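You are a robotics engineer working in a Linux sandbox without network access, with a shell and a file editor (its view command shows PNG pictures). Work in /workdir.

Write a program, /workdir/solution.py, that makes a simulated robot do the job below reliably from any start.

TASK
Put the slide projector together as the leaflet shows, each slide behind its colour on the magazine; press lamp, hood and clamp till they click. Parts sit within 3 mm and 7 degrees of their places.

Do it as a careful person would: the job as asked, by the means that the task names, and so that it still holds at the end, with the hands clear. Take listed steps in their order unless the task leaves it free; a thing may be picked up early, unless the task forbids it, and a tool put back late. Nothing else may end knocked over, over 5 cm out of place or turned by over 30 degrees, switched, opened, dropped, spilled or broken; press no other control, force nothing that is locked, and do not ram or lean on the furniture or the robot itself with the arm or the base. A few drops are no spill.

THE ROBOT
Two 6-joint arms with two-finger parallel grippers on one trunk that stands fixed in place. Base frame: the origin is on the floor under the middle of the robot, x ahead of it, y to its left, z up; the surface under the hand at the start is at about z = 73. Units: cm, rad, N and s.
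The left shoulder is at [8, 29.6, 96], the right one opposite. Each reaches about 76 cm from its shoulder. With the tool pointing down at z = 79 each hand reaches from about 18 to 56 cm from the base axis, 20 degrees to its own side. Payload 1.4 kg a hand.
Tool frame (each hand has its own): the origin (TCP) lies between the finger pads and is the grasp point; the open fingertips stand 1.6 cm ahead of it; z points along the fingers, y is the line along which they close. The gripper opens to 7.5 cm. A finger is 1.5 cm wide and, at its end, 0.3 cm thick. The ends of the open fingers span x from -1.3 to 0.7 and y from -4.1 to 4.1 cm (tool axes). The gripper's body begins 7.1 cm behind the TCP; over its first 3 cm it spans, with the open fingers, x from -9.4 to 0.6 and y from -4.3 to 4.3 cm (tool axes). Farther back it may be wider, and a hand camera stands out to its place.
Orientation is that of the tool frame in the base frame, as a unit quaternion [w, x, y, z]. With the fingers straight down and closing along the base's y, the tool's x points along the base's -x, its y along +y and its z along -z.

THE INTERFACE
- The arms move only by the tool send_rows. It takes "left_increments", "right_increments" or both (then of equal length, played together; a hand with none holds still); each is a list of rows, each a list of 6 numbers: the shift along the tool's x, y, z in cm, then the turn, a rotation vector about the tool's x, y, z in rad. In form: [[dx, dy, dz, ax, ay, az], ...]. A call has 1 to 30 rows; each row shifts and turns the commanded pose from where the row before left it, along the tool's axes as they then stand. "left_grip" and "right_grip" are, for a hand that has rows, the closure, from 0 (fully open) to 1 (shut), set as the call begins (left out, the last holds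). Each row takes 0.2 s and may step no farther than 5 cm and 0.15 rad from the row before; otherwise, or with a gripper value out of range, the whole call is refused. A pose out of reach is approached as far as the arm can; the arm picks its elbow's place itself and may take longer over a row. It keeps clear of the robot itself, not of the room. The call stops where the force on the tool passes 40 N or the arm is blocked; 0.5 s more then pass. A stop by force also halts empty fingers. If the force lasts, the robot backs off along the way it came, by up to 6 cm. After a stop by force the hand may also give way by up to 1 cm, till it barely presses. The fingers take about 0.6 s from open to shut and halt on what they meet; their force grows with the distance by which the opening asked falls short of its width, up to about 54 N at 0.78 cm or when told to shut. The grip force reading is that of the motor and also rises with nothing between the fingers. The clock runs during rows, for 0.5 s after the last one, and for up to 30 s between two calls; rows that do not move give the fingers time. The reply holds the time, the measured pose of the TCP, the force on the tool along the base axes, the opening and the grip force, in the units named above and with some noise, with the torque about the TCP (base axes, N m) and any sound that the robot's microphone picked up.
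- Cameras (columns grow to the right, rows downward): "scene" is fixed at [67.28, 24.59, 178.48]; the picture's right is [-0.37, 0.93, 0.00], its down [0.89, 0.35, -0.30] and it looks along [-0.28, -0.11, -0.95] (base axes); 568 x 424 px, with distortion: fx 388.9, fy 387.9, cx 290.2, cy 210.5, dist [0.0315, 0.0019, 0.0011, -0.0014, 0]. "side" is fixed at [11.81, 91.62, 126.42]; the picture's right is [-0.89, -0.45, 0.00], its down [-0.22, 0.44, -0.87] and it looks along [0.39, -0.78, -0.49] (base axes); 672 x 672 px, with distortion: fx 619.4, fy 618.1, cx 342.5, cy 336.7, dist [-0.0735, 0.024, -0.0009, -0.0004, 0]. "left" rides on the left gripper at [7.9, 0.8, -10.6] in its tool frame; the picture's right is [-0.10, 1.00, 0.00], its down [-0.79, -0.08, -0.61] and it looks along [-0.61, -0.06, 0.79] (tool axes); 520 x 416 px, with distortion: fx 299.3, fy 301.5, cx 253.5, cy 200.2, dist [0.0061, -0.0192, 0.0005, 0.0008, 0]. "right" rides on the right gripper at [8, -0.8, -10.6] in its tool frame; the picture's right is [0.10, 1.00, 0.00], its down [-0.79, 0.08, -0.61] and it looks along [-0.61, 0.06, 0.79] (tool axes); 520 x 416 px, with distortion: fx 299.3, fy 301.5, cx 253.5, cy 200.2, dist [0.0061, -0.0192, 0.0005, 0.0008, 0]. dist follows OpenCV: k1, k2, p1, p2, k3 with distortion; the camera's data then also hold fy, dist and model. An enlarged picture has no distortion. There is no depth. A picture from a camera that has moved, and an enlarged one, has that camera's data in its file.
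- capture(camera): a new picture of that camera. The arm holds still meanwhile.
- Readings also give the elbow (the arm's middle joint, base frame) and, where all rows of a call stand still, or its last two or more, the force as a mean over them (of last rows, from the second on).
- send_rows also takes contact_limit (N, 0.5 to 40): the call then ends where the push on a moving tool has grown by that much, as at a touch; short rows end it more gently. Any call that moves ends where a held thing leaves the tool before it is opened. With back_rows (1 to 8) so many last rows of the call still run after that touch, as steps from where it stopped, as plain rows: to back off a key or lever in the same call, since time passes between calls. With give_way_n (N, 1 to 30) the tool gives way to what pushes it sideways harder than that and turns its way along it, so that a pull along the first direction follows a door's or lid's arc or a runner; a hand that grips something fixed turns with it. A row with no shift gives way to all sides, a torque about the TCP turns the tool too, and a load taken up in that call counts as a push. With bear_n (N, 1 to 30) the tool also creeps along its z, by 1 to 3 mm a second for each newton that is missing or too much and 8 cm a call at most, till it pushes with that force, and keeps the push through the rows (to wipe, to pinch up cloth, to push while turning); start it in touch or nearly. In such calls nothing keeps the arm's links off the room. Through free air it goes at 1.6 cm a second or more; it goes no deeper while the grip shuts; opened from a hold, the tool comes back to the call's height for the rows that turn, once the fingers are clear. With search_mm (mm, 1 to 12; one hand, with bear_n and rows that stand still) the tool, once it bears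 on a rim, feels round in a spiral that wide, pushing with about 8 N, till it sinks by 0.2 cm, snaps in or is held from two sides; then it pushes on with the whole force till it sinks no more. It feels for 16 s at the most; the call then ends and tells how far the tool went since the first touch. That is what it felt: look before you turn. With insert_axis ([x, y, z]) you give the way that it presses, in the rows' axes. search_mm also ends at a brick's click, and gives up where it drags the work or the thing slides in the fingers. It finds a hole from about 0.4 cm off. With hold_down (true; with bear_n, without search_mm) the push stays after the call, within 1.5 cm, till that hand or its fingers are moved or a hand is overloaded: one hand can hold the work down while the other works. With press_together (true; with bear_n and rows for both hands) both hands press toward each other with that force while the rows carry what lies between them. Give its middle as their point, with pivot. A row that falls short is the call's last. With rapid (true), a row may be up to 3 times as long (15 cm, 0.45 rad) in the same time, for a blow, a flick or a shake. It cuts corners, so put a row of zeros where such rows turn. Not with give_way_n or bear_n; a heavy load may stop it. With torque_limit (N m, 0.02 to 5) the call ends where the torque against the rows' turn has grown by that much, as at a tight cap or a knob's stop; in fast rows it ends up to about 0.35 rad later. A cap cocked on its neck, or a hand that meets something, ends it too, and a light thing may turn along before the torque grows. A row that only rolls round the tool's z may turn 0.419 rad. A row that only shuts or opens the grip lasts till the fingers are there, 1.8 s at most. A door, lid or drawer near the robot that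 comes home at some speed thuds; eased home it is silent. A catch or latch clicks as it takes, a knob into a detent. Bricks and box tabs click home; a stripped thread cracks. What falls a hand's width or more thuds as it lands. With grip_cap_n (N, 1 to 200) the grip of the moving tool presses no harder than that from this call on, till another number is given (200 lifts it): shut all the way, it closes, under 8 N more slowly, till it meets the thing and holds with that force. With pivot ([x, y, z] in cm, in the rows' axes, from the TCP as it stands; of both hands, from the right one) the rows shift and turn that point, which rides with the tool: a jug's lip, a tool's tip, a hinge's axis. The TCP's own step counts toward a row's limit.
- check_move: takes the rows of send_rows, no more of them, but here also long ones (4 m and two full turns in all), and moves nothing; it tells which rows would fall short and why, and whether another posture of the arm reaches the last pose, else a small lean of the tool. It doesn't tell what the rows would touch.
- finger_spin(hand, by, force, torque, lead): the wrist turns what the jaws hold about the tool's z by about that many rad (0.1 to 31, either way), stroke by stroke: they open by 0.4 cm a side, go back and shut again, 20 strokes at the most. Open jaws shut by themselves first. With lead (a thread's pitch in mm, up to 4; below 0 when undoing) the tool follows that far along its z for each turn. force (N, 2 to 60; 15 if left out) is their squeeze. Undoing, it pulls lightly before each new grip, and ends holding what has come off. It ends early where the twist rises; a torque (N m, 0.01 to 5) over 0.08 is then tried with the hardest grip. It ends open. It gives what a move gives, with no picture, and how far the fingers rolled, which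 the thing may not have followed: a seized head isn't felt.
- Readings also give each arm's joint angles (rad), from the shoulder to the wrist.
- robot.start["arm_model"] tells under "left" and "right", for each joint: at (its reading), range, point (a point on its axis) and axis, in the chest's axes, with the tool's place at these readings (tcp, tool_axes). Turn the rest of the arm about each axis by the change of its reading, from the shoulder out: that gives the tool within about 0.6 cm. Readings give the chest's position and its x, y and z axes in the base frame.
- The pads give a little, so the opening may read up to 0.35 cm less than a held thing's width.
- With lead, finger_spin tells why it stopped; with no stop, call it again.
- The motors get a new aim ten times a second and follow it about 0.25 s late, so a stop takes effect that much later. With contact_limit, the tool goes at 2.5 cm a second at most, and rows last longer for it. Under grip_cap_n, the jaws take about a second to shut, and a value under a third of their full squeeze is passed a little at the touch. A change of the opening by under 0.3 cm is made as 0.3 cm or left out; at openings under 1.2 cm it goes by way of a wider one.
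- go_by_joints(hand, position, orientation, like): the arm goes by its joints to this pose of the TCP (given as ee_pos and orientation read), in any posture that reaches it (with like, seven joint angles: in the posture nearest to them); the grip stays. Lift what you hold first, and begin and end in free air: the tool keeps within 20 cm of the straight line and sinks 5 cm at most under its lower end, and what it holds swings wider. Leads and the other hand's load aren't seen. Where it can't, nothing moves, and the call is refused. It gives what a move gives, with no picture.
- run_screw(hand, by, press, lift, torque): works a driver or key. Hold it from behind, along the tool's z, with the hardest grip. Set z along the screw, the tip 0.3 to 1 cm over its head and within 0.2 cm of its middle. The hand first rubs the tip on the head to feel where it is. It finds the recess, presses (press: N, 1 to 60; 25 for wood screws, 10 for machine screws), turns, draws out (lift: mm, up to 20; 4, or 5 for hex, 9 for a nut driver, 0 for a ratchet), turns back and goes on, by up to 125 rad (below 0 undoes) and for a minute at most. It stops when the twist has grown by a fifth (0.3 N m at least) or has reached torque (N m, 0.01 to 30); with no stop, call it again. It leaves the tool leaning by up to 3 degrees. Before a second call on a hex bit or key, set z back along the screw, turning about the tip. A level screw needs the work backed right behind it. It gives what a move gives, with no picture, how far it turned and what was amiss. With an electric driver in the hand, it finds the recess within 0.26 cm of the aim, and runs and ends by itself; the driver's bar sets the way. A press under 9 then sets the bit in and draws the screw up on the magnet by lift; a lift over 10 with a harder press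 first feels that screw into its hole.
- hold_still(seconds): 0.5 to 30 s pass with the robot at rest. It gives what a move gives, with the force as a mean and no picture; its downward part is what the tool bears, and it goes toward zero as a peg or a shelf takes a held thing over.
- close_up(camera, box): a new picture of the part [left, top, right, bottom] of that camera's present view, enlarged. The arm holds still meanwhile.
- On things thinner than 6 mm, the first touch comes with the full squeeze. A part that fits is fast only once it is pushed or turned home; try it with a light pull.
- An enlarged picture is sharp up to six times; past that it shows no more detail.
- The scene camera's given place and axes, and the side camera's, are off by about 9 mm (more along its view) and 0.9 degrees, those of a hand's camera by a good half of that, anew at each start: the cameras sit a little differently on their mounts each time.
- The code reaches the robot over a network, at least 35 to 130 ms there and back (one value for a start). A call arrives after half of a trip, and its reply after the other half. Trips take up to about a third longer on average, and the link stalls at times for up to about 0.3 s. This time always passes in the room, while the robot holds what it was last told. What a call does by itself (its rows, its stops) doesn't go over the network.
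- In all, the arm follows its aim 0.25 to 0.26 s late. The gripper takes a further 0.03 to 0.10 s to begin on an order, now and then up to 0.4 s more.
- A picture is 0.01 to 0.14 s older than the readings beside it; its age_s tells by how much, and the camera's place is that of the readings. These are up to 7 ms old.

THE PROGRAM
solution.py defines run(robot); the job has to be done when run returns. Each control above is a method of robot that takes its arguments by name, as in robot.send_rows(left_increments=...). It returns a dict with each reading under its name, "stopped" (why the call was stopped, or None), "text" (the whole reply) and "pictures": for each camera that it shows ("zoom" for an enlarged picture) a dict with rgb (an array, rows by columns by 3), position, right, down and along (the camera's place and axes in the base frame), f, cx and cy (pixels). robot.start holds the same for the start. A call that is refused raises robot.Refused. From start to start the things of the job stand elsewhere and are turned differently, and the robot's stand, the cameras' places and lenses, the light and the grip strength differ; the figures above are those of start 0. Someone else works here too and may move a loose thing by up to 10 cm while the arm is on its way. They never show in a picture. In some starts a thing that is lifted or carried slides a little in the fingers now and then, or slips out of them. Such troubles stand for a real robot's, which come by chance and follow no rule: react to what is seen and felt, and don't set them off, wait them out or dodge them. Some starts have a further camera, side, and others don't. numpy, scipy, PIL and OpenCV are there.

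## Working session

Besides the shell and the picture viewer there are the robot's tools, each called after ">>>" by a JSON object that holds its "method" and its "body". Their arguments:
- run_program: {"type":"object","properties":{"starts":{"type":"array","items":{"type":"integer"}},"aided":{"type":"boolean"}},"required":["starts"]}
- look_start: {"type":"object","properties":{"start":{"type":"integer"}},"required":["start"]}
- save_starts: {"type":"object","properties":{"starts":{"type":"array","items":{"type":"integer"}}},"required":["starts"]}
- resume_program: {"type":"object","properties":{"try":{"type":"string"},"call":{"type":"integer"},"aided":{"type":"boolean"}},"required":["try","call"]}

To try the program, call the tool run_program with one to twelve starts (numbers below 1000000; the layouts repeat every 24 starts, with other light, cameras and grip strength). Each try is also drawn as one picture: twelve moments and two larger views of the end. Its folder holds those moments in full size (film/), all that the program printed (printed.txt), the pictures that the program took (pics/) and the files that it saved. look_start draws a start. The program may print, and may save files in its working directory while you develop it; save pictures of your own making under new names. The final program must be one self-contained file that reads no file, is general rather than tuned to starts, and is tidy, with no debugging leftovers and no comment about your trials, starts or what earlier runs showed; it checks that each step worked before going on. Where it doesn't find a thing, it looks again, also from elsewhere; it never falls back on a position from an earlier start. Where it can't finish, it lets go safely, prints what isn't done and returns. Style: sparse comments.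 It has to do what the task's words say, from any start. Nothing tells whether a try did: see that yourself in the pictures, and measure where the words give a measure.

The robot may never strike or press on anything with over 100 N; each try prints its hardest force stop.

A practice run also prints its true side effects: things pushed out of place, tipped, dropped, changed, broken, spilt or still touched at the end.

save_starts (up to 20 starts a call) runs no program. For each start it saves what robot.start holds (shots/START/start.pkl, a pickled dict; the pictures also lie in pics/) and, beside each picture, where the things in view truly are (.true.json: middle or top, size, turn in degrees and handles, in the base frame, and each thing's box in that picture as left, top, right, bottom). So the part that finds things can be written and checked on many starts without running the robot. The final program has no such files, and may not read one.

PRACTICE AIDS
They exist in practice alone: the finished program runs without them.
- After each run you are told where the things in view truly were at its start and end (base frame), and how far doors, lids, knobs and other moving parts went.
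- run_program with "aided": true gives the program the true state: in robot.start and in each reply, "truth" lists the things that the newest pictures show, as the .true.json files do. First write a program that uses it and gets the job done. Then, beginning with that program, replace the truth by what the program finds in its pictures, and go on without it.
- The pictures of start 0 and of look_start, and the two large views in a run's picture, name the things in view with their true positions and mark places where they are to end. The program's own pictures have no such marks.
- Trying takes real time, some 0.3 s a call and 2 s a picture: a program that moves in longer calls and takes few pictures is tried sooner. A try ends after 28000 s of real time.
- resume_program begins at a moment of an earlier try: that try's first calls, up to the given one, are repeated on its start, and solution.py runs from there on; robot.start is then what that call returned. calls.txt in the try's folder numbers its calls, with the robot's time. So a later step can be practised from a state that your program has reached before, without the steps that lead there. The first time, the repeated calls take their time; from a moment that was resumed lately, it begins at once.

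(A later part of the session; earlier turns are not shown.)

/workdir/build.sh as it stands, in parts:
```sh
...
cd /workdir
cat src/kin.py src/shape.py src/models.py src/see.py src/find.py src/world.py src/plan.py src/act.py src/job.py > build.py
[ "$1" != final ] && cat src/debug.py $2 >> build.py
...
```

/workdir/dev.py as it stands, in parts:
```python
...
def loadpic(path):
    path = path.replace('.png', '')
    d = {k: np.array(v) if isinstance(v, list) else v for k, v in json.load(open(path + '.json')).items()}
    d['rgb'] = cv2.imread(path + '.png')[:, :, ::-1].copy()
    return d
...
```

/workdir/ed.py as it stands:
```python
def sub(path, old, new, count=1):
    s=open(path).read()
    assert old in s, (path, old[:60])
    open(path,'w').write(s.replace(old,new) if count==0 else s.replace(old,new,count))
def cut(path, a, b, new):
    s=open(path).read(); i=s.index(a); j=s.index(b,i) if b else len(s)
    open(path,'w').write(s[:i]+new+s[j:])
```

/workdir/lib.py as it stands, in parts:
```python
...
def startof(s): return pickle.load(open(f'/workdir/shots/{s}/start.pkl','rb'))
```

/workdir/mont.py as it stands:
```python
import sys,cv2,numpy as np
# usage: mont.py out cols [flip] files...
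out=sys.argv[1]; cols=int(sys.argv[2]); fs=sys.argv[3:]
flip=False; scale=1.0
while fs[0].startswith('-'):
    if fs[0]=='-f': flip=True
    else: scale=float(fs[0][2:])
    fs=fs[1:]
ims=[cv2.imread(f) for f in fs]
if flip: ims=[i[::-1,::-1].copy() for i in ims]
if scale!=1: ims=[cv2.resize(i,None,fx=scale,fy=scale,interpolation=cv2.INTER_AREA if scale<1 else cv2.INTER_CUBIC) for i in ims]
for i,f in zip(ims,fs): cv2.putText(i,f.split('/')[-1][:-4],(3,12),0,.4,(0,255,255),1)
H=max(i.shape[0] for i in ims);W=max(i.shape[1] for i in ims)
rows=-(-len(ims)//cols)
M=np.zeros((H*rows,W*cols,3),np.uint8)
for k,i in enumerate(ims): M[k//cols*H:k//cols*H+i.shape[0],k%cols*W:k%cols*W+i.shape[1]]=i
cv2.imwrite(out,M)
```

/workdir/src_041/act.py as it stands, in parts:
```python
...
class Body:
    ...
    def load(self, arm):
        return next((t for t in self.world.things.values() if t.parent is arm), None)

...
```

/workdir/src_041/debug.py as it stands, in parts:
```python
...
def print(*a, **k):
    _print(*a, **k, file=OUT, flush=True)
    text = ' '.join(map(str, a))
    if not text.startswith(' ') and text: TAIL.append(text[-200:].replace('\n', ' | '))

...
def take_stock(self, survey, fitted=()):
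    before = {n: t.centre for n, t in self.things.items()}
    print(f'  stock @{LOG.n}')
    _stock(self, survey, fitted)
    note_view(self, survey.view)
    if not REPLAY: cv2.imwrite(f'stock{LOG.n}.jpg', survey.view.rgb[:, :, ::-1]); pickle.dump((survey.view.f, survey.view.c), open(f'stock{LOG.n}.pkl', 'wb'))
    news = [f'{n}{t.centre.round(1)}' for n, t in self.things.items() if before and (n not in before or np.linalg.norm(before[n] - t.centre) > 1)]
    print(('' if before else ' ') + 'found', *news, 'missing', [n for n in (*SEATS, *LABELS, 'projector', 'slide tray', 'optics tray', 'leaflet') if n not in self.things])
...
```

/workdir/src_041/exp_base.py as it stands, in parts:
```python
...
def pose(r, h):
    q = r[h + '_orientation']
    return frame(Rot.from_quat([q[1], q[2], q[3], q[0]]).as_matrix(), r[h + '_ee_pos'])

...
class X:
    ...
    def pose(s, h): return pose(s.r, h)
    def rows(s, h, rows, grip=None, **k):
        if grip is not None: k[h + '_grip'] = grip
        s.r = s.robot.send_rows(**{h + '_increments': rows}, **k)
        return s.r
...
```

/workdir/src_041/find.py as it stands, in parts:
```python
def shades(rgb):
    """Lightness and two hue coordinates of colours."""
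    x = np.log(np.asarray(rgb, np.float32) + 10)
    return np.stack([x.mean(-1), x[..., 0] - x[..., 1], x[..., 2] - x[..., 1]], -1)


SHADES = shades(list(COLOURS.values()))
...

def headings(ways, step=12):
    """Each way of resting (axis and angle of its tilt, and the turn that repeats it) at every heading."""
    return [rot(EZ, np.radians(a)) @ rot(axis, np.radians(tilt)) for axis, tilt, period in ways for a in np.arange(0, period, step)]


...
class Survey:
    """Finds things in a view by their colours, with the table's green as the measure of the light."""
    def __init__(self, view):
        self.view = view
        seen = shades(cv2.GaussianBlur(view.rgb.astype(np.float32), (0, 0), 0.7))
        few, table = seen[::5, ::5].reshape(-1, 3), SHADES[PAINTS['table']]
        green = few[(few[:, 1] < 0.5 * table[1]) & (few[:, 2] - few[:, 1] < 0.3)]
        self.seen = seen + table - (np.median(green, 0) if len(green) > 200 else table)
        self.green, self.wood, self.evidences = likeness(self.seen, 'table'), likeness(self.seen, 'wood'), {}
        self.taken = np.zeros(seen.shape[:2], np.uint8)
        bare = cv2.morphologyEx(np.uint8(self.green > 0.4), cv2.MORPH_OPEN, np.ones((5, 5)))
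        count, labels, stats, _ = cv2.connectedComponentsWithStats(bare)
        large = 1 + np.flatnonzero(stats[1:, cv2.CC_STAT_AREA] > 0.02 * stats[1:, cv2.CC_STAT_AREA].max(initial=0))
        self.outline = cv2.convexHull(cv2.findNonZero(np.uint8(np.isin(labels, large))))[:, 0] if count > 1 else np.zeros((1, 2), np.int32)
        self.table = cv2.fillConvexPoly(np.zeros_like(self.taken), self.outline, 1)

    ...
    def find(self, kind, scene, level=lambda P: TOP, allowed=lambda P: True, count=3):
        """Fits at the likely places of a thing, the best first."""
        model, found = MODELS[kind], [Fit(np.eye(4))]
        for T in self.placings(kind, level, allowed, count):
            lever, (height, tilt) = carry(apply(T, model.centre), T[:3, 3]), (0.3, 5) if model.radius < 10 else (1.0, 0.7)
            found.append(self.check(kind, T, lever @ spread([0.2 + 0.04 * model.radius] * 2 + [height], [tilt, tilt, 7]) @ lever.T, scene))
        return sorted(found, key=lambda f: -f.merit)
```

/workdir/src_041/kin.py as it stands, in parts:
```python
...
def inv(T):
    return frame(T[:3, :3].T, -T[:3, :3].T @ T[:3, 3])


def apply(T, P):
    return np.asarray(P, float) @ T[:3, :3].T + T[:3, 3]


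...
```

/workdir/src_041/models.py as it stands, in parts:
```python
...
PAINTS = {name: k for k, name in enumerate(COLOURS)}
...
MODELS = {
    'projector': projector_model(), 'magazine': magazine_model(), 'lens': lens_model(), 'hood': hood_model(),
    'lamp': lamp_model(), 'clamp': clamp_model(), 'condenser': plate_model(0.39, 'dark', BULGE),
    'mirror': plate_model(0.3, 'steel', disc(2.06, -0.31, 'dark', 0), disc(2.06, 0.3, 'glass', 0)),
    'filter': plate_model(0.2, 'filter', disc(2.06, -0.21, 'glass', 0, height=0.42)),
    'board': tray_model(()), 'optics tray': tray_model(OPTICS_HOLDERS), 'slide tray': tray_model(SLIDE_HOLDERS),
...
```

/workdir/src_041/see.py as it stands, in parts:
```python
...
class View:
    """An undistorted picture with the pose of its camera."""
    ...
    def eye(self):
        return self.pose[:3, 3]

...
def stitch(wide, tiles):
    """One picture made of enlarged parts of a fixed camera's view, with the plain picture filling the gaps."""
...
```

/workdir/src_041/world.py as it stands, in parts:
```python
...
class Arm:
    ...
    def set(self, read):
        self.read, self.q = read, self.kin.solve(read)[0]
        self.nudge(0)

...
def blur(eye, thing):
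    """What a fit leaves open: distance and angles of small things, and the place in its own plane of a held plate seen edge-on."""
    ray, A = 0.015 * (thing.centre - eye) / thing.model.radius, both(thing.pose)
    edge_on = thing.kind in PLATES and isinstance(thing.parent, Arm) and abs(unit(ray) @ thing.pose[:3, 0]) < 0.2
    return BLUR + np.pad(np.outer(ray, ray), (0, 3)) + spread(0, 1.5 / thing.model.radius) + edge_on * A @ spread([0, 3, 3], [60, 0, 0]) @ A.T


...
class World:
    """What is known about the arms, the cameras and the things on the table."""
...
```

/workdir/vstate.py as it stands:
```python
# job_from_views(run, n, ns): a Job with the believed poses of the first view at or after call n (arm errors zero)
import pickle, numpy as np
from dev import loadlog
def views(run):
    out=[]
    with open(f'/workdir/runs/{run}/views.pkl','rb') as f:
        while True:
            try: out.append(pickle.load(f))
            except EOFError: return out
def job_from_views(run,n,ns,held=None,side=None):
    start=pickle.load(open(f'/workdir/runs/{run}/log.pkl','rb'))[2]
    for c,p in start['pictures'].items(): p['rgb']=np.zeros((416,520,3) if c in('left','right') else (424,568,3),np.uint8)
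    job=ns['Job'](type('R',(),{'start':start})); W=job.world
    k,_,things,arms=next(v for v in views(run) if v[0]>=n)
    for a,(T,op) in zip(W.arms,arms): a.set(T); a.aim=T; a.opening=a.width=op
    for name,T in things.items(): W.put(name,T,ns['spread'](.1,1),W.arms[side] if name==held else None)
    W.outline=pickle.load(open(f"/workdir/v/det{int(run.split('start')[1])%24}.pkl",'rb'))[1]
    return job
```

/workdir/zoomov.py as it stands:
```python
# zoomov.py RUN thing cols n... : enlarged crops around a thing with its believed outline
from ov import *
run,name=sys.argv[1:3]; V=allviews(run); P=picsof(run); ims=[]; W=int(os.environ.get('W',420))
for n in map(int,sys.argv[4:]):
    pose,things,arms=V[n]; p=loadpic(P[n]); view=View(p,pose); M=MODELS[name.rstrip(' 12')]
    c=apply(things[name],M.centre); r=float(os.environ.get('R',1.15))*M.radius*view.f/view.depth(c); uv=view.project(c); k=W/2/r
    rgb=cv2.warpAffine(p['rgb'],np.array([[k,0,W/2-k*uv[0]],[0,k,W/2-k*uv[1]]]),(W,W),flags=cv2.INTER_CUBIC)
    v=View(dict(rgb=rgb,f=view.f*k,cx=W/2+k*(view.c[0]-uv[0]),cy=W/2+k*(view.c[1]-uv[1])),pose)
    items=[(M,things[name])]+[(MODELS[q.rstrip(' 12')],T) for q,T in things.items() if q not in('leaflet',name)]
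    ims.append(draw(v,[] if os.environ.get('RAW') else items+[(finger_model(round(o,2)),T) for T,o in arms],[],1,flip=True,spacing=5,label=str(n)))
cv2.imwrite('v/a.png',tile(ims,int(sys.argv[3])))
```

>>> {"method": "save_starts", "body": {"starts": [1040,1041,1042,1043,1044,1045,1046,1047,1048,1049,1050,1051,1052,1053,1054,1055,1056,1057,1058,1059]}}

```text
shots/1040: start.pkl, pics/000_scene.true.json, pics/000_right.true.json, pics/000_left.true.json, pics/000_side.true.json
shots/1041: start.pkl, pics/000_scene.true.json, pics/000_right.true.json, pics/000_left.true.json, pics/000_side.true.json
shots/1042: start.pkl, pics/000_scene.true.json, pics/000_right.true.json, pics/000_left.true.json, pics/000_side.true.json
shots/1043: start.pkl, pics/000_scene.true.json, pics/000_right.true.json, pics/000_left.true.json, pics/000_side.true.json
shots/1044: start.pkl, pics/000_scene.true.json, pics/000_right.true.json, pics/000_left.true.json, pics/000_side.true.json
shots/1045: start.pkl, pics/000_scene.true.json, pics/000_right.true.json, pics/000_left.true.json, pics/000_side.true.json
shots/1046: start.pkl, pics/000_scene.true.json, pics/000_right.true.json, pics/000_left.true.json, pics/000_side.true.json
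shots/1047: start.pkl, pics/000_scene.true.json, pics/000_right.true.json, pics/000_left.true.json, pics/000_side.true.json
shots/1048: start.pkl, pics/000_scene.true.json, pics/000_right.true.json, pics/000_left.true.json, pics/000_side.true.json
shots/1049: start.pkl, pics/000_scene.true.json, pics/000_right.true.json, pics/000_left.true.json, pics/000_side.true.json
shots/1050: start.pkl, pics/000_scene.true.json, pics/000_right.true.json, pics/000_left.true.json, pics/000_side.true.json
shots/1051: start.pkl, pics/000_scene.true.json, pics/000_right.true.json, pics/000_left.true.json, pics/000_side.true.json
shots/1052: start.pkl, pics/000_scene.true.json, pics/000_right.true.json, pics/000_left.true.json, pics/000_side.true.json
shots/1053: start.pkl, pics/000_scene.true.json, pics/000_right.true.json, pics/000_left.true.json, pics/000_side.true.json
shots/1054: start.pkl, pics/000_scene.true.json, pics/000_right.true.json, pics/000_left.true.json, pics/000_side.true.json
shots/1055: start.pkl, pics/000_scene.true.json, pics/000_right.true.json, pics/000_left.true.json, pics/000_side.true.json
shots/1056: start.pkl, pics/000_scene.true.json, pics/000_right.true.json, pics/000_left.true.json, pics/000_side.true.json
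shots/1057: start.pkl, pics/000_scene.true.json, pics/000_right.true.json, pics/000_left.true.json, pics/000_side.true.json
shots/1058: start.pkl, pics/000_scene.true.json, pics/000_right.true.json, pics/000_left.true.json, pics/000_side.true.json
shots/1059: start.pkl, pics/000_scene.true.json, pics/000_right.true.json, pics/000_left.true.json, pics/000_side.true.json
```

>>> {"method": "save_starts", "body": {"starts": [1060,1061,1062,1063,1064,1065,1066,1067,1068,1069,1070,1071,1072,1073,1074,1075,1076,1077,1078,1079]}}

```text
shots/1060: start.pkl, pics/000_scene.true.json, pics/000_right.true.json, pics/000_left.true.json, pics/000_side.true.json
shots/1061: start.pkl, pics/000_scene.true.json, pics/000_right.true.json, pics/000_left.true.json, pics/000_side.true.json
shots/1062: start.pkl, pics/000_scene.true.json, pics/000_right.true.json, pics/000_left.true.json, pics/000_side.true.json
shots/1063: start.pkl, pics/000_scene.true.json, pics/000_right.true.json, pics/000_left.true.json, pics/000_side.true.json
shots/1064: start.pkl, pics/000_scene.true.json, pics/000_right.true.json, pics/000_left.true.json, pics/000_side.true.json
shots/1065: start.pkl, pics/000_scene.true.json, pics/000_right.true.json, pics/000_left.true.json, pics/000_side.true.json
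shots/1066: start.pkl, pics/000_scene.true.json, pics/000_right.true.json, pics/000_left.true.json, pics/000_side.true.json
shots/1067: start.pkl, pics/000_scene.true.json, pics/000_right.true.json, pics/000_left.true.json, pics/000_side.true.json
shots/1068: start.pkl, pics/000_scene.true.json, pics/000_right.true.json, pics/000_left.true.json, pics/000_side.true.json
shots/1069: start.pkl, pics/000_scene.true.json, pics/000_right.true.json, pics/000_left.true.json, pics/000_side.true.json
shots/1070: start.pkl, pics/000_scene.true.json, pics/000_right.true.json, pics/000_left.true.json, pics/000_side.true.json
shots/1071: start.pkl, pics/000_scene.true.json, pics/000_right.true.json, pics/000_left.true.json, pics/000_side.true.json
shots/1072: start.pkl, pics/000_scene.true.json, pics/000_right.true.json, pics/000_left.true.json, pics/000_side.true.json
shots/1073: start.pkl, pics/000_scene.true.json, pics/000_right.true.json, pics/000_left.true.json, pics/000_side.true.json
shots/1074: start.pkl, pics/000_scene.true.json, pics/000_right.true.json, pics/000_left.true.json, pics/000_side.true.json
shots/1075: start.pkl, pics/000_scene.true.json, pics/000_right.true.json, pics/000_left.true.json, pics/000_side.true.json
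shots/1076: start.pkl, pics/000_scene.true.json, pics/000_right.true.json, pics/000_left.true.json, pics/000_side.true.json
shots/1077: start.pkl, pics/000_scene.true.json, pics/000_right.true.json, pics/000_left.true.json, pics/000_side.true.json
shots/1078: start.pkl, pics/000_scene.true.json, pics/000_right.true.json, pics/000_left.true.json, pics/000_side.true.json
shots/1079: start.pkl, pics/000_scene.true.json, pics/000_right.true.json, pics/000_left.true.json, pics/000_side.true.json
```

>>> {"method": "save_starts", "body": {"starts": [1080,1081,1082,1083,1084,1085,1086,1087,1088,1089,1090,1091,1092,1093,1094,1095,1096,1097,1098,1099]}}

```text
shots/1080: start.pkl, pics/000_scene.true.json, pics/000_right.true.json, pics/000_left.true.json, pics/000_side.true.json
shots/1081: start.pkl, pics/000_scene.true.json, pics/000_right.true.json, pics/000_left.true.json, pics/000_side.true.json
shots/1082: start.pkl, pics/000_scene.true.json, pics/000_right.true.json, pics/000_left.true.json, pics/000_side.true.json
shots/1083: start.pkl, pics/000_scene.true.json, pics/000_right.true.json, pics/000_left.true.json, pics/000_side.true.json
shots/1084: start.pkl, pics/000_scene.true.json, pics/000_right.true.json, pics/000_left.true.json, pics/000_side.true.json
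shots/1085: start.pkl, pics/000_scene.true.json, pics/000_right.true.json, pics/000_left.true.json, pics/000_side.true.json
shots/1086: start.pkl, pics/000_scene.true.json, pics/000_right.true.json, pics/000_left.true.json, pics/000_side.true.json
shots/1087: start.pkl, pics/000_scene.true.json, pics/000_right.true.json, pics/000_left.true.json, pics/000_side.true.json
shots/1088: start.pkl, pics/000_scene.true.json, pics/000_right.true.json, pics/000_left.true.json, pics/000_side.true.json
shots/1089: start.pkl, pics/000_scene.true.json, pics/000_right.true.json, pics/000_left.true.json, pics/000_side.true.json
shots/1090: start.pkl, pics/000_scene.true.json, pics/000_right.true.json, pics/000_left.true.json, pics/000_side.true.json
shots/1091: start.pkl, pics/000_scene.true.json, pics/000_right.true.json, pics/000_left.true.json, pics/000_side.true.json
shots/1092: start.pkl, pics/000_scene.true.json, pics/000_right.true.json, pics/000_left.true.json, pics/000_side.true.json
shots/1093: start.pkl, pics/000_scene.true.json, pics/000_right.true.json, pics/000_left.true.json, pics/000_side.true.json
shots/1094: start.pkl, pics/000_scene.true.json, pics/000_right.true.json, pics/000_left.true.json, pics/000_side.true.json
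shots/1095: start.pkl, pics/000_scene.true.json, pics/000_right.true.json, pics/000_left.true.json, pics/000_side.true.json
shots/1096: start.pkl, pics/000_scene.true.json, pics/000_right.true.json, pics/000_left.true.json, pics/000_side.true.json
shots/1097: start.pkl, pics/000_scene.true.json, pics/000_right.true.json, pics/000_left.true.json, pics/000_side.true.json
shots/1098: start.pkl, pics/000_scene.true.json, pics/000_right.true.json, pics/000_left.true.json, pics/000_side.true.json
shots/1099: start.pkl, pics/000_scene.true.json, pics/000_right.true.json, pics/000_left.true.json, pics/000_side.true.json
```

```bash
cd /workdir && export OMP_NUM_THREADS=1 OPENBLAS_NUM_THREADS=1; cat > t44.py <<'E'
from lib import *
import glob
table=SHADES[PAINTS['table']]; rows=[]
for s in [*range(40),*range(1000,1100)]:
    st=startof(s); row=[s]
    for c in ('scene','left','right'):
        rgb=st['pictures'][c]['rgb'].astype(np.float32)
        seen = shades(cv2.GaussianBlur(rgb, (0, 0), 1.5)); g=seen[...,1]+seen[...,2]
        m=g<np.percentile(g,3)+0.1
        noise=np.median(np.abs(rgb-cv2.GaussianBlur(rgb,(0,0),1.5))[m])
        row+= [*(np.median(seen[m],0)-table),noise,m.mean(),(rgb.max(2)>250).mean()]
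    rows.append(row)
R=np.array(rows); np.save('v/light.npy',R)
for j,c in enumerate(('scene','left','right')):
    for k,n in enumerate(('L','h1','h2','noise','share','sat')):
        v=R[:,1+6*j+k]; o=np.argsort(v)
        print(c,n,'sd %.3f'%v.std(),' '.join('%d:%.2f'%(R[i,0],v[i]) for i in [*o[:3],*o[-3:]]))
E
python t44.py
```

```text
scene L sd 0.101 1025:-0.26 1064:-0.25 1087:-0.22 10:0.18 1029:0.19 1016:0.22
scene h1 sd 0.023 15:-0.06 1094:-0.06 27:-0.05 26:0.07 1091:0.07 1061:0.08
scene h2 sd 0.020 1091:-0.07 26:-0.06 1053:-0.04 17:0.03 15:0.04 1094:0.06
scene noise sd 0.304 1025:0.52 1063:0.53 1080:0.54 33:1.56 1008:1.63 14:1.63
scene share sd 0.043 1087:0.09 1039:0.09 1052:0.10 1016:0.31 1095:0.32 1094:0.33
scene sat sd 0.010 6:0.00 28:0.00 25:0.00 29:0.04 1099:0.05 1016:0.08
left L sd 0.113 1021:-0.09 1016:-0.05 1075:-0.02 1078:0.46 35:0.46 1042:0.66
left h1 sd 0.026 1077:-0.09 1039:-0.06 1054:-0.05 1048:0.06 1064:0.09 22:0.09
left h2 sd 0.023 1018:-0.07 1064:-0.07 22:-0.06 1058:0.05 1065:0.05 1041:0.06
left noise sd 0.305 1015:0.47 1077:0.50 8:0.50 1091:1.57 1098:1.61 1033:1.61
left share sd 0.058 1061:0.17 5:0.18 1013:0.19 19:0.42 1003:0.42 8:0.49
left sat sd 0.014 0:0.00 7:0.00 6:0.00 35:0.05 1011:0.07 1042:0.10
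right L sd 0.117 39:-0.19 1066:-0.14 1027:-0.11 1086:0.41 1079:0.41 1058:0.67
right h1 sd 0.030 1015:-0.07 1045:-0.07 38:-0.06 1000:0.09 1095:0.09 1074:0.10
right h2 sd 0.022 1071:-0.07 1098:-0.06 1053:-0.06 1005:0.04 1045:0.04 1072:0.05
right noise sd 0.342 1083:0.47 1092:0.48 1095:0.50 30:1.65 1013:1.66 1032:1.89
right share sd 0.081 1002:0.07 18:0.07 1098:0.07 1020:0.30 1025:0.30 1044:0.30
right sat sd 0.024 1:0.00 7:0.00 9:0.00 1020:0.04 1086:0.05 1058:0.27
```

```bash
cd /workdir && python mont.py a 4 -s0.7 shots/1058/pics/000_right.png shots/1042/pics/000_left.png shots/1032/pics/000_right.png shots/1066/pics/000_right.png shots/1016/pics/000_scene.png shots/1025/pics/000_scene.png shots/1091/pics/000_scene.png shots/1094/pics/000_scene.png; ls -la v/a.png; sed -n 1,190p src/see.py | grep -n "class View" -A75
```

```text
-rw-r--r-- 1 agent agent 755220 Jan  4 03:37 v/a.png
23:class View:
24-    """An undistorted picture with the pose of its camera."""
25-
26-    def __init__(self, picture, pose):
27-        self.rgb, self.pose = picture['rgb'], pose
28-        self.f, self.c = float(picture['f']), np.array([picture['cx'], picture['cy']], float)
29-        self.size = np.array(self.rgb.shape[1::-1])
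30-        self.log = np.log(cv2.GaussianBlur(self.rgb.astype(np.float32), (0, 0), 0.8) + 25)
31-
32-    @property
33-    def eye(self):
34-        return self.pose[:3, 3]
35-
36-    def depth(self, P):
37-        return (P - self.eye) @ self.pose[:3, 2]
38-
39-    def project(self, P):
40-        Q = (P - self.eye) @ self.pose[:3, :3]
41-        return Q[..., :2] / np.maximum(Q[..., 2:], 1e-3) * self.f + self.c
42-
43-    def rays(self, uv):
44-        return unit(np.concatenate([(uv - self.c) / self.f, np.ones(uv.shape[:-1] + (1,))], -1)) @ self.pose[:3, :3].T
45-
46-    def on_level(self, uv, z):
47-        rays = self.rays(np.asarray(uv, float))
48-        return self.eye + rays * (z - self.eye[2]) / np.minimum(rays[..., 2:], -1e-3)
49-
50-    def holds(self, uv, margin=3):
51-        return ((uv >= margin) & (uv <= self.size - 1 - margin)).all(-1)
52-
53-    def slopes(self, cell):
54-        soft = cv2.GaussianBlur(self.log, (0, 0), 0.45 * cell)
55-        return [cv2.Sobel(soft, -1, x, 1 - x, scale=cell / 16) for x in (1, 0)]
56-
57-    def cast(self, uv, scene):
58-        return cast(self.eye, self.rays(uv), scene)
59-
60-
61-class Edges:
62-    """Points along the edges of a model that a view should show, with the step in colour expected at each."""
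63-
64-    def __init__(self, view, model, T, others=(), spacing=6.0, limit=900, gap=1.5):
65-        eye = apply(inv(T), view.eye)
66-        f1, f2 = ((eye - model.a) * model.n1).sum(1) > 0, ((eye - model.a) * model.n2).sum(1) > 0
67-        A, B = apply(T, model.a), apply(T, model.b)
68-        index = np.flatnonzero(((f1 != f2) | (model.crease & f1)) & (view.depth(A) > 1) & (view.depth(B) > 1))
69-        length = np.minimum(np.linalg.norm(view.project(A[index]) - view.project(B[index]), axis=1), 2000)
70-        ends = np.cumsum(length)
71-        at = np.arange(spacing / 2, ends[-1] if len(ends) else 0, spacing)
72-        k = np.searchsorted(ends, at)
73-        index, part = index[k], 1 - (ends[k] - at) / length[k]
74-        P = A[index] + (B - A)[index] * part[:, None]
75-        keep = np.flatnonzero(view.holds(view.project(P), 5))
76-        keep = keep[np.linspace(0, len(keep) - 1, min(len(keep), 2 * limit)).astype(int)]
77-        self.index, self.part, self.model = index[keep], part[keep], model
78-        P, uv, normal = self.place(view, T)
79-        n = len(P)
80-        reach, which, solid, paint, facing = [x.reshape(2, n, *x.shape[1:]) for x in view.cast(np.concatenate([uv - gap * normal, uv + gap * normal]), [(model, T), *others])]
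81-        distance = np.linalg.norm(P - view.eye, axis=1)
82-        slack = 0.03 + 8 * gap * distance / view.f
83-        own = (which == 0) & (solid == model.owner[self.index]) & (np.abs(reach - distance) < slack)
84-        seen = own.any(0) & (reach > distance - slack).all(0)
85-        tone = TONE[paint] + 0.22 * (facing[..., 2:] - 1)
86-        step = tone[1] - tone[0]
87-        size = np.linalg.norm(step, axis=1) / np.sqrt(3)
88-        vague = VAGUE[paint].any(0)
89-        same = (paint[0] == paint[1]) & ~vague
90-        seen &= ~(same & ((facing[0] * facing[1]).sum(1) > 0.9))
91-        self.weight = np.where(same, 0.4, np.where(vague, 0.7, 1.0))
92-        self.step = np.where((~vague & ~same & (size > 0.2))[:, None], step / (3 * size[:, None] ** 2 + 1e-9) ** 0.5, 0).astype(np.float32)
93-        self.paint, self.own = paint.T, own.T
94-        keep = np.flatnonzero(seen)
95-        self.select(keep[np.linspace(0, len(keep) - 1, min(len(keep), limit)).astype(int)])
96-
97-    def select(self, keep):
98-        for name in ('index', 'part', 'weight', 'step', 'paint', 'own'):Traceback (most recent call last):
  File "/workdir/mont.py", line 17, in <module>
    cv2.imwrite(out,M)
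    ~~~~~~~~~~~^^^^^^^
cv2.error: OpenCV(4.12.0) /io/opencv/modules/imgcodecs/src/loadsave.cpp:1051: error: (-2:Unspecified error) could not find a writer for the specified extension in function 'imwrite_'
```

View /workdir/v/a.png

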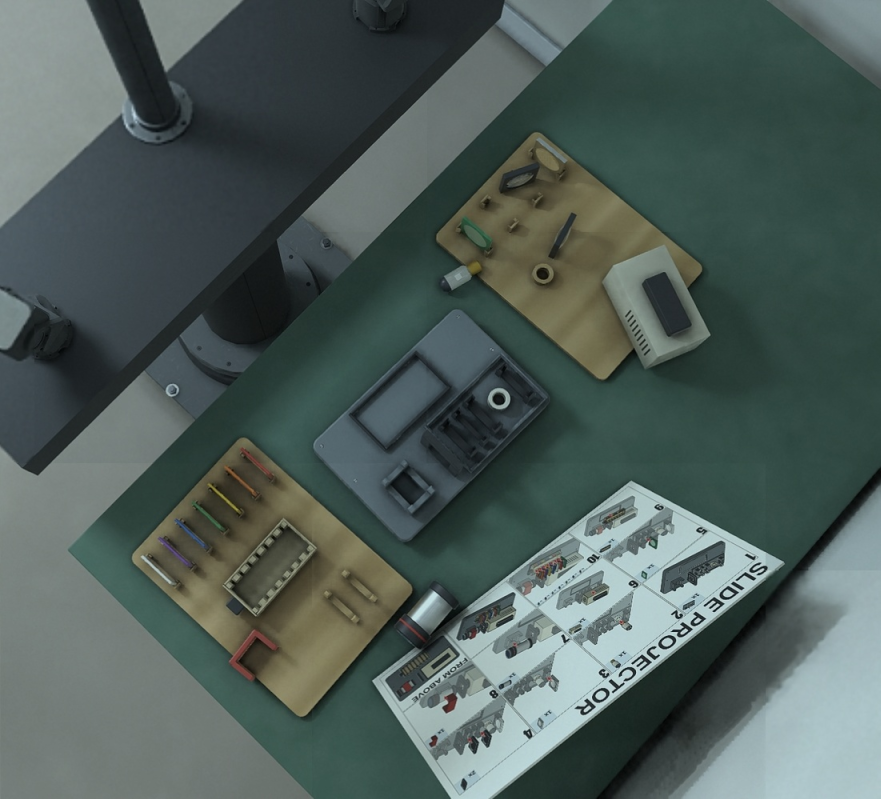

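```bash
cd /workdir && python mont.py v/a.png 4 -s0.7 shots/1058/pics/000_right.png shots/1042/pics/000_left.png shots/1032/pics/000_right.png shots/1066/pics/000_right.png shots/1016/pics/000_scene.png shots/1025/pics/000_scene.png shots/1091/pics/000_scene.png shots/1094/pics/000_scene.png; ls runs/041_start176/pics | head -30 | tr '\n' ' '; ls runs/041_start175/pics | wc -l;  ls runs/039_start121/pics | wc -l; ls runs/040_start145/pics | wc -l
```

```text
000_left.json 000_left.png 000_right.json 000_right.png 000_scene.json 000_scene.png 000_side.json 000_side.png 004_scene.json 004_scene.png 005_zoom.json 005_zoom.png 006_zoom.json 006_zoom.png 007_zoom.json 007_zoom.png 008_zoom.json 008_zoom.png 009_zoom.json 009_zoom.png 010_zoom.json 010_zoom.png 013_zoom.json 013_zoom.png 015_zoom.json 015_zoom.png 018_zoom.json 018_zoom.png 020_zoom.json 020_zoom.png 508
636
630
```

View /workdir/v/a.png

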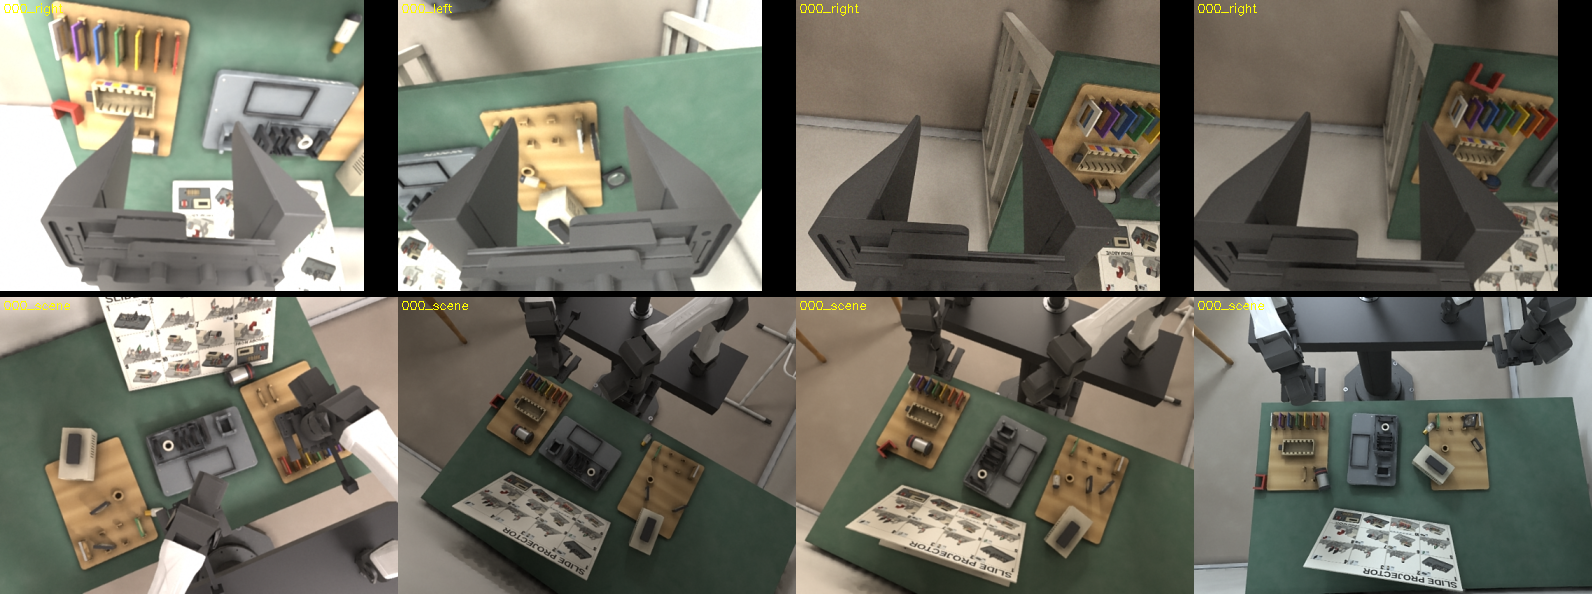

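```bash
cd /workdir && export OMP_NUM_THREADS=1 OPENBLAS_NUM_THREADS=1; cat > p2.py <<'E'
from ed import *
F='src/find.py'
cut(F,"        few, table = seen[::5","        self.green, self.wood","        self.seen = seen - cast_of_light(seen)\n")
sub(F,"def headings(",'''def cast_of_light(seen):
    """How far the greenest large part of a view, which is the table, is off the table's own shade."""
    few = cv2.blur(seen, (5, 5))[::5, ::5].reshape(-1, 3)
    greenness = few @ [0, -1, -0.5]
    green = few[greenness > max(np.percentile(greenness, 96) - 0.11, 0.12)]
    return np.median(green, 0) - SHADES[PAINTS['table']] if len(green) > 200 else 0


def headings(''')
E
python p2.py; cat > t45.py <<'E'
# offline first stock on saved mosaics, with artificial casts:  python t45.py 'gainR,gainG,gainB' RUN...
from lib import *
from vstate import views
import time
def mos(run):
    d=f'runs/{run}/pics/'; fs=sorted(glob.glob(d+'*.png')); k=[i for i,f in enumerate(fs) if 'scene' in f][1]
    wide=loadpic(fs[k]); tiles=[]
    for f in fs[k+1:]:
        p=loadpic(f)
        if p['position'][2]<130 or 'zoom' not in f: break
        tiles.append(p)
    return stitch(wide,tiles)
if __name__=='__main__':
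  gain=np.array(eval(sys.argv[1]))
  for run in sys.argv[2:]:
    run=run.split('/')[-1]
    start=pickle.load(open(f'runs/{run}/log.pkl','rb'))[2]
    for c,p in start['pictures'].items(): p['rgb']=np.zeros((416,520,3),np.uint8)
    W=World(start); _,_,ref,arms=views(run)[0]
    for a,(T,op) in zip(W.arms,arms): a.set(T)
    p=mos(run); p['rgb']=np.clip(p['rgb']*gain,0,255).astype(np.uint8)
    W.take_stock(Survey(View(p,W.overhead.pose)))
    ref=pickle.load(open(f"v/det{int(run.split('start')[1])%24}.pkl",'rb'))[0]
    D=W['projector'].pose@inv(ref['projector']) if 'projector' in W.things else np.eye(4); bad=[]
    for n,T in ref.items():
        m=MODELS[n.rstrip(' 12')]; c=apply(D@T,m.centre)
        d=min([np.linalg.norm((t.centre-c)[:2]) for t in W.things.values() if t.model is m],default=99)
        if d>(1.5 if n!='leaflet' else 4): bad.append(f'{n}:{d:.0f}')
    print(run[9:],bad,end='; ',flush=True)
E
R=($(ls -d runs/039_* runs/040_* runs/041_*)); (python t45.py 1,1,1 ${R[@]:0:15} > v/o1.txt &  python t45.py 1,1,1 ${R[@]:15} > v/o2.txt; wait); cat v/o1.txt v/o2.txt
```

```text
121 []; 123 []; 125 []; 131 []; 134 []; 136 []; 138 []; 140 []; 142 []; 143 []; 145 []; 148 []; 149 []; 157 []; 158 []; 160 []; 162 []; 165 []; 166 []; 167 []; 168 []; 169 []; 170 []; 171 []; 172 []; 173 []; 174 []; 175 []; 176 []; 189 []; 
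```

```bash
cd /workdir && export OMP_NUM_THREADS=1 OPENBLAS_NUM_THREADS=1; R=($(ls -d runs/039_* runs/040_* runs/041_*)); (python t45.py 0.63,0.72,0.78 ${R[@]} > v/o1.txt &  python t45.py 1.6,1.45,1.32 ${R[@]} > v/o2.txt; wait); cat v/o1.txt; echo; cat v/o2.txt
```

```text
121 []; 123 []; 125 []; 131 ['magazine:8']; 134 ['magazine:57']; 136 []; 138 []; 140 []; 142 []; 143 []; 145 []; 148 []; 149 []; 157 []; 158 []; 160 []; 162 []; 165 []; 166 []; 167 []; 168 []; 169 []; 170 ['magazine:8']; 171 []; 172 []; 173 []; 174 []; 175 []; 176 []; 189 []; 
121 []; 123 []; 125 []; 131 []; 134 []; 136 ['leaflet:99', 'hood:99', 'lamp:99', 'condenser 2:11']; 138 []; 140 []; 142 []; 143 []; 145 []; 148 []; 149 []; 157 []; 158 []; 160 ['leaflet:99']; 162 []; 165 []; 166 []; 167 ['leaflet:99', 'lamp:43']; 168 ['leaflet:99']; 169 []; 170 []; 171 ['leaflet:99']; 172 ['leaflet:99', 'lamp:43']; 173 []; 174 ['leaflet:99']; 175 []; 176 []; 189 []; 
```

```bash
cd /workdir && F='s/optics tr[^;]*;//; s/slide tra[^;]*;//; s/hood[^;]*;//; s/magazine[^;]*;//g; s/  */ /g; s/ t=[0-9.]* / /; s/op=[^ ]*//'; awk "/== clamp/,/does not go in/" runs/041_start173/trace.txt | sed "$F" | cut -c1-150 | grep -v "^ #" | grep -v "witness" | head -60
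```

```text
 == clamp (call 355, t=740.3)
 in_seat False [30.66 5.19 90.53] [35.45 14.26 1.98]
 plan_pick R g=2033 w=0.64 cost=6.73 skew=0 tilts 37>38 via [ 66.44 -22.79 75.03] up [-1. 0. 0.] 1.4s
 approach (call 355)
 plan_pick R g=2033 w=0.64 cost=6.73 skew=0 tilts 37>38 via [ 66.44 -22.79 75.03] up [-1. 0. 0.] 1.2s
 @358 r *clamp 0.57/185/c2 d=0.09,0.2
 plan_pick R g=2033 w=0.64 cost=6.22 skew=0 tilts 37>38 via [ 66.44 -22.79 75.03] up [-1. 0. 0.] 1.2s
 close_on (call 358)
 @361 r *clamp 0.65/196/c1 d=0.07,0.1
 @366 r *clamp 0.62/152/c1 d=0.08,0.2
 plan_place R g=0 w=0.65 cost=4.83 skew=0 tilts 0>38 via [ 65.94 -22.37 75.03] up [-1. 0. 0.] 1.3s
 set_in (call 366)
 @368 r *clamp 0.63/166/c0 d=0.01,0.1
 @369 l *clamp 0.76/120/c2 d=0.09,0.2
 @372 r *clamp 0.67/119/c0 d=0.01,0.1
 @373 l *clamp 0.69/102/c1 d=0.06,0.1
 feel left [0.29 0.07 0.53]
 open_and_leave (call 374)
 in_seat False [23.72 5.11 95.74] [29.05 13.54 2.06]
 plan_pick R g=14 w=5.38 cost=2.17 skew=0 tilts 53>38 0.1s
 approach (call 378)
 plan_pick R g=14 w=5.38 cost=2.17 skew=0 tilts 53>38 0.1s
 @380 l *clamp 0.59/149/c1 d=0.10,1.4
 plan_pick R g=14 w=5.38 cost=1.53 skew=0 tilts 52>38 0.1s
 close_on (call 380)
 @382 r projector 0.70/51/c1 d=0.03,0.1; *clamp 0.65/107/c15 d=0.46,2.7
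 @387 r projector 0.60/135/c1 d=0.07,0.1; *clamp 0.74/136/c3 d=0.16,2.9
 plan_place R g=0 w=5.12 cost=1.09 skew=0 tilts 0>35 0.1s
 set_in (call 387)
 @390 r projector 0.57/556/c1 d=0.30,0.2; *clamp 0.61/171/c2 d=0.06,0.7
 @391 l projector 0.64/317/c0 d=0.02,0.0; *clamp 0.59/196/c8 d=0.26,0.6
 @394 r projector 0.58/581/c1 d=0.17,0.1; *clamp 0.64/147/c1 d=0.01,0.2
 @395 l projector 0.59/448/c0 d=0.02,0.0; *clamp 0.65/186/c2 d=0.07,0.2
 feel left [ 0.24 -0.01 0.73]
 bear [ 0.23 -0.07 -0.15] [-0.4 -0.1 -0.7]
 feel left [0.2 0.06 1.64]
 bear [ 0.28 -0.17 -0.14] [-0.3 -0.2 -0.5]
 @403 r projector 0.58/583/c0 d=0.10,0.1; *clamp 0.63/149/c1 d=0.01,0.1
 @404 l projector 0.59/434/c0 d=0.01,0.0; *clamp 0.62/185/c3 d=0.12,0.2
 feel left [0.08 0.1 0.8 ]
 bear [ 0.18 -0.08 -0.15] [-0.3 0.2 -0.4]
 feel left [0.15 0.09 1.65]
 bear [ 0.15 -0.04 -0.12] [-0.4 -0.1 -0.3]
 @413 r projector 0.56/609/c0 d=0.11,0.1; *clamp 0.64/146/c1 d=0.12,1.6
 @414 l projector 0.59/441/c0 d=0.02,0.0; *clamp 0.66/186/c3 d=0.21,1.6
 @416 r projector 0.55/624/c1 d=0.05,0.0; *clamp 0.63/146/c2 d=0.03,0.2
 @417 l projector 0.56/475/c0 d=0.11,0.1; *clamp 0.53/210/c6 d=0.05,0.6
 feel left [0.01 0.11 0.79]
 bear [ 0.04 -0.03 -0.17] [-0.2 0.2 -0.6]
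 feel left [0. 0.12 1.64]
 bear [ 0.03 0.04 -0.11] [ 0. 0. -0.4]
 @425 r projector 0.56/610/c0 d=0.09,0.1; *clamp 0.64/146/c2 d=0.02,0.1
 @426 l projector 0.56/485/c0 d=0.03,0.0; *clamp 0.60/207/c8 d=0.18,1.9
 feel left [0.1 0.08 0.65]
 bear [ 0.12 -0.02 -0.18] [-0.2 -0.1 -0.4]
 feel left [0.06 0.16 1.68]
 bear [ 0.09 0.07 -0.18] [-0.2 0.1 -0.4]
 @433 r projector 0.59/597/c0 d=0.07,0.1; *clamp 0.63/147/c3 d=0.10,0.5
 @434 l projector 0.57/476/c0 d=0.03,0.0; *clamp 0.54/210/c4 d=0.07,0.3
 feel left [0.17 0.1 0.72]
```

```bash
cd /workdir && export OMP_NUM_THREADS=1 OPENBLAS_NUM_THREADS=1; grep -h "plan_place.*w=5\.[0-4]" runs/04*/trace.txt runs/039*/trace.txt | grep -o "w=[0-9.]*" | sort | uniq -c | tr '\n' ' '; sed -n 91,97p src/models.py; W=500 R=1.7 python zoomov.py runs/041_start173 clamp 3 382 387 394 395 417 434; awk '/#381 /,/#402 /' runs/041_start173/trace.txt | grep " #" | cut -c1-110
```

```text
     44 w=0       2 w=5.11       3 w=5.12       4 w=5.13       3 w=5.14      21 w=5.15       8 w=5.16       2 w=5.17       1 w=5.27 def clamp_model():
    legs = [bevelled(-1.23, 1.23, s * 1.99, s * 2.69, 3.13, 0, 0.3, (0.18, 0.18, 0.2, 0), 'scarlet') for s in SIGNS]
    return Model([rounded(-1.23, 1.23, -2.69, 2.69, 3.13, 3.77, 0.04, 0.12, 'scarlet', foot=False), *legs])


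def plate_model(half, paint, *windows):
    return Model([box(-half, half, -2.5, 2.5, -2.5, 2.5, paint), *windows])
    #381 t=798.1 r n=21 [65.23, -25.38, 78.95] F[0.2, 0.2, 0.6] op=6.24/0.0 
    #383 t=803.3 r n=22 [65.87, -23.72, 76.26] F[0.3, -1.2, -0.7] op=6.24/0.0 
    #384 t=804.7 r n=2 [65.89, -23.73, 76.31] F[-3.3, 0.1, -0.9] op=5.12/31.3 
    #385 t=805.8 r n=3 [65.69, -23.71, 77.94] F[0.9, 0.0, -0.4] op=5.12/31.0 
    #386 t=808.2 r n=8 [65.52, -23.6, 86.33] F[-3.5, 0.6, -1.1] op=5.12/31.7 
    #388 t=815.2 r n=30 [55.6, -5.13, 87.26] F[-4.5, -1.2, -1.1] op=5.12/31.4 
    #389 t=816.6 r n=4 [55.47, -4.25, 86.93] F[-0.8, 0.5, -0.6] op=5.12/31.3 
    #392 t=818.8 r n=4 [55.43, -4.01, 83.85] F[-0.1, -0.1, -0.9] op=5.12/30.8 
    #393 t=822.5 r n=15 [55.34, -3.88, 82.35] F[4.5, 0.4, -0.4] op=5.12/31.4 
    #396 t=826.4 r n=14 [55.54, -3.87, 82.83] F[3.2, 0.5, -0.2] op=5.12/31.4 
    #397 t=829.8 r n=14 [55.36, -4.01, 82.48] F[-3.0, 0.3, -0.7] op=5.12/31.2 
    #398 t=833.5 r n=15 [55.63, -3.97, 81.42] F[-2.0, -0.2, 0.6] op=5.12/31.2 
    #399 t=837.4 r n=17 [55.62, -4.03, 81.26] F[0.1, 0.6, 4.4] op=5.12/31.5 
    #400 t=841.6 r n=18 [55.6, -3.93, 81.41] F[-1.7, -1.3, 2.0] op=5.12/31.3 
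    #401 t=845.5 r n=17 [55.68, -4.15, 81.28] F[0.2, -0.4, 4.3] op=5.12/30.9 
    #402 t=850.1 r n=20 [55.62, -4.11, 82.88] F[0.1, 0.6, -0.5] op=5.12/31.2 
```

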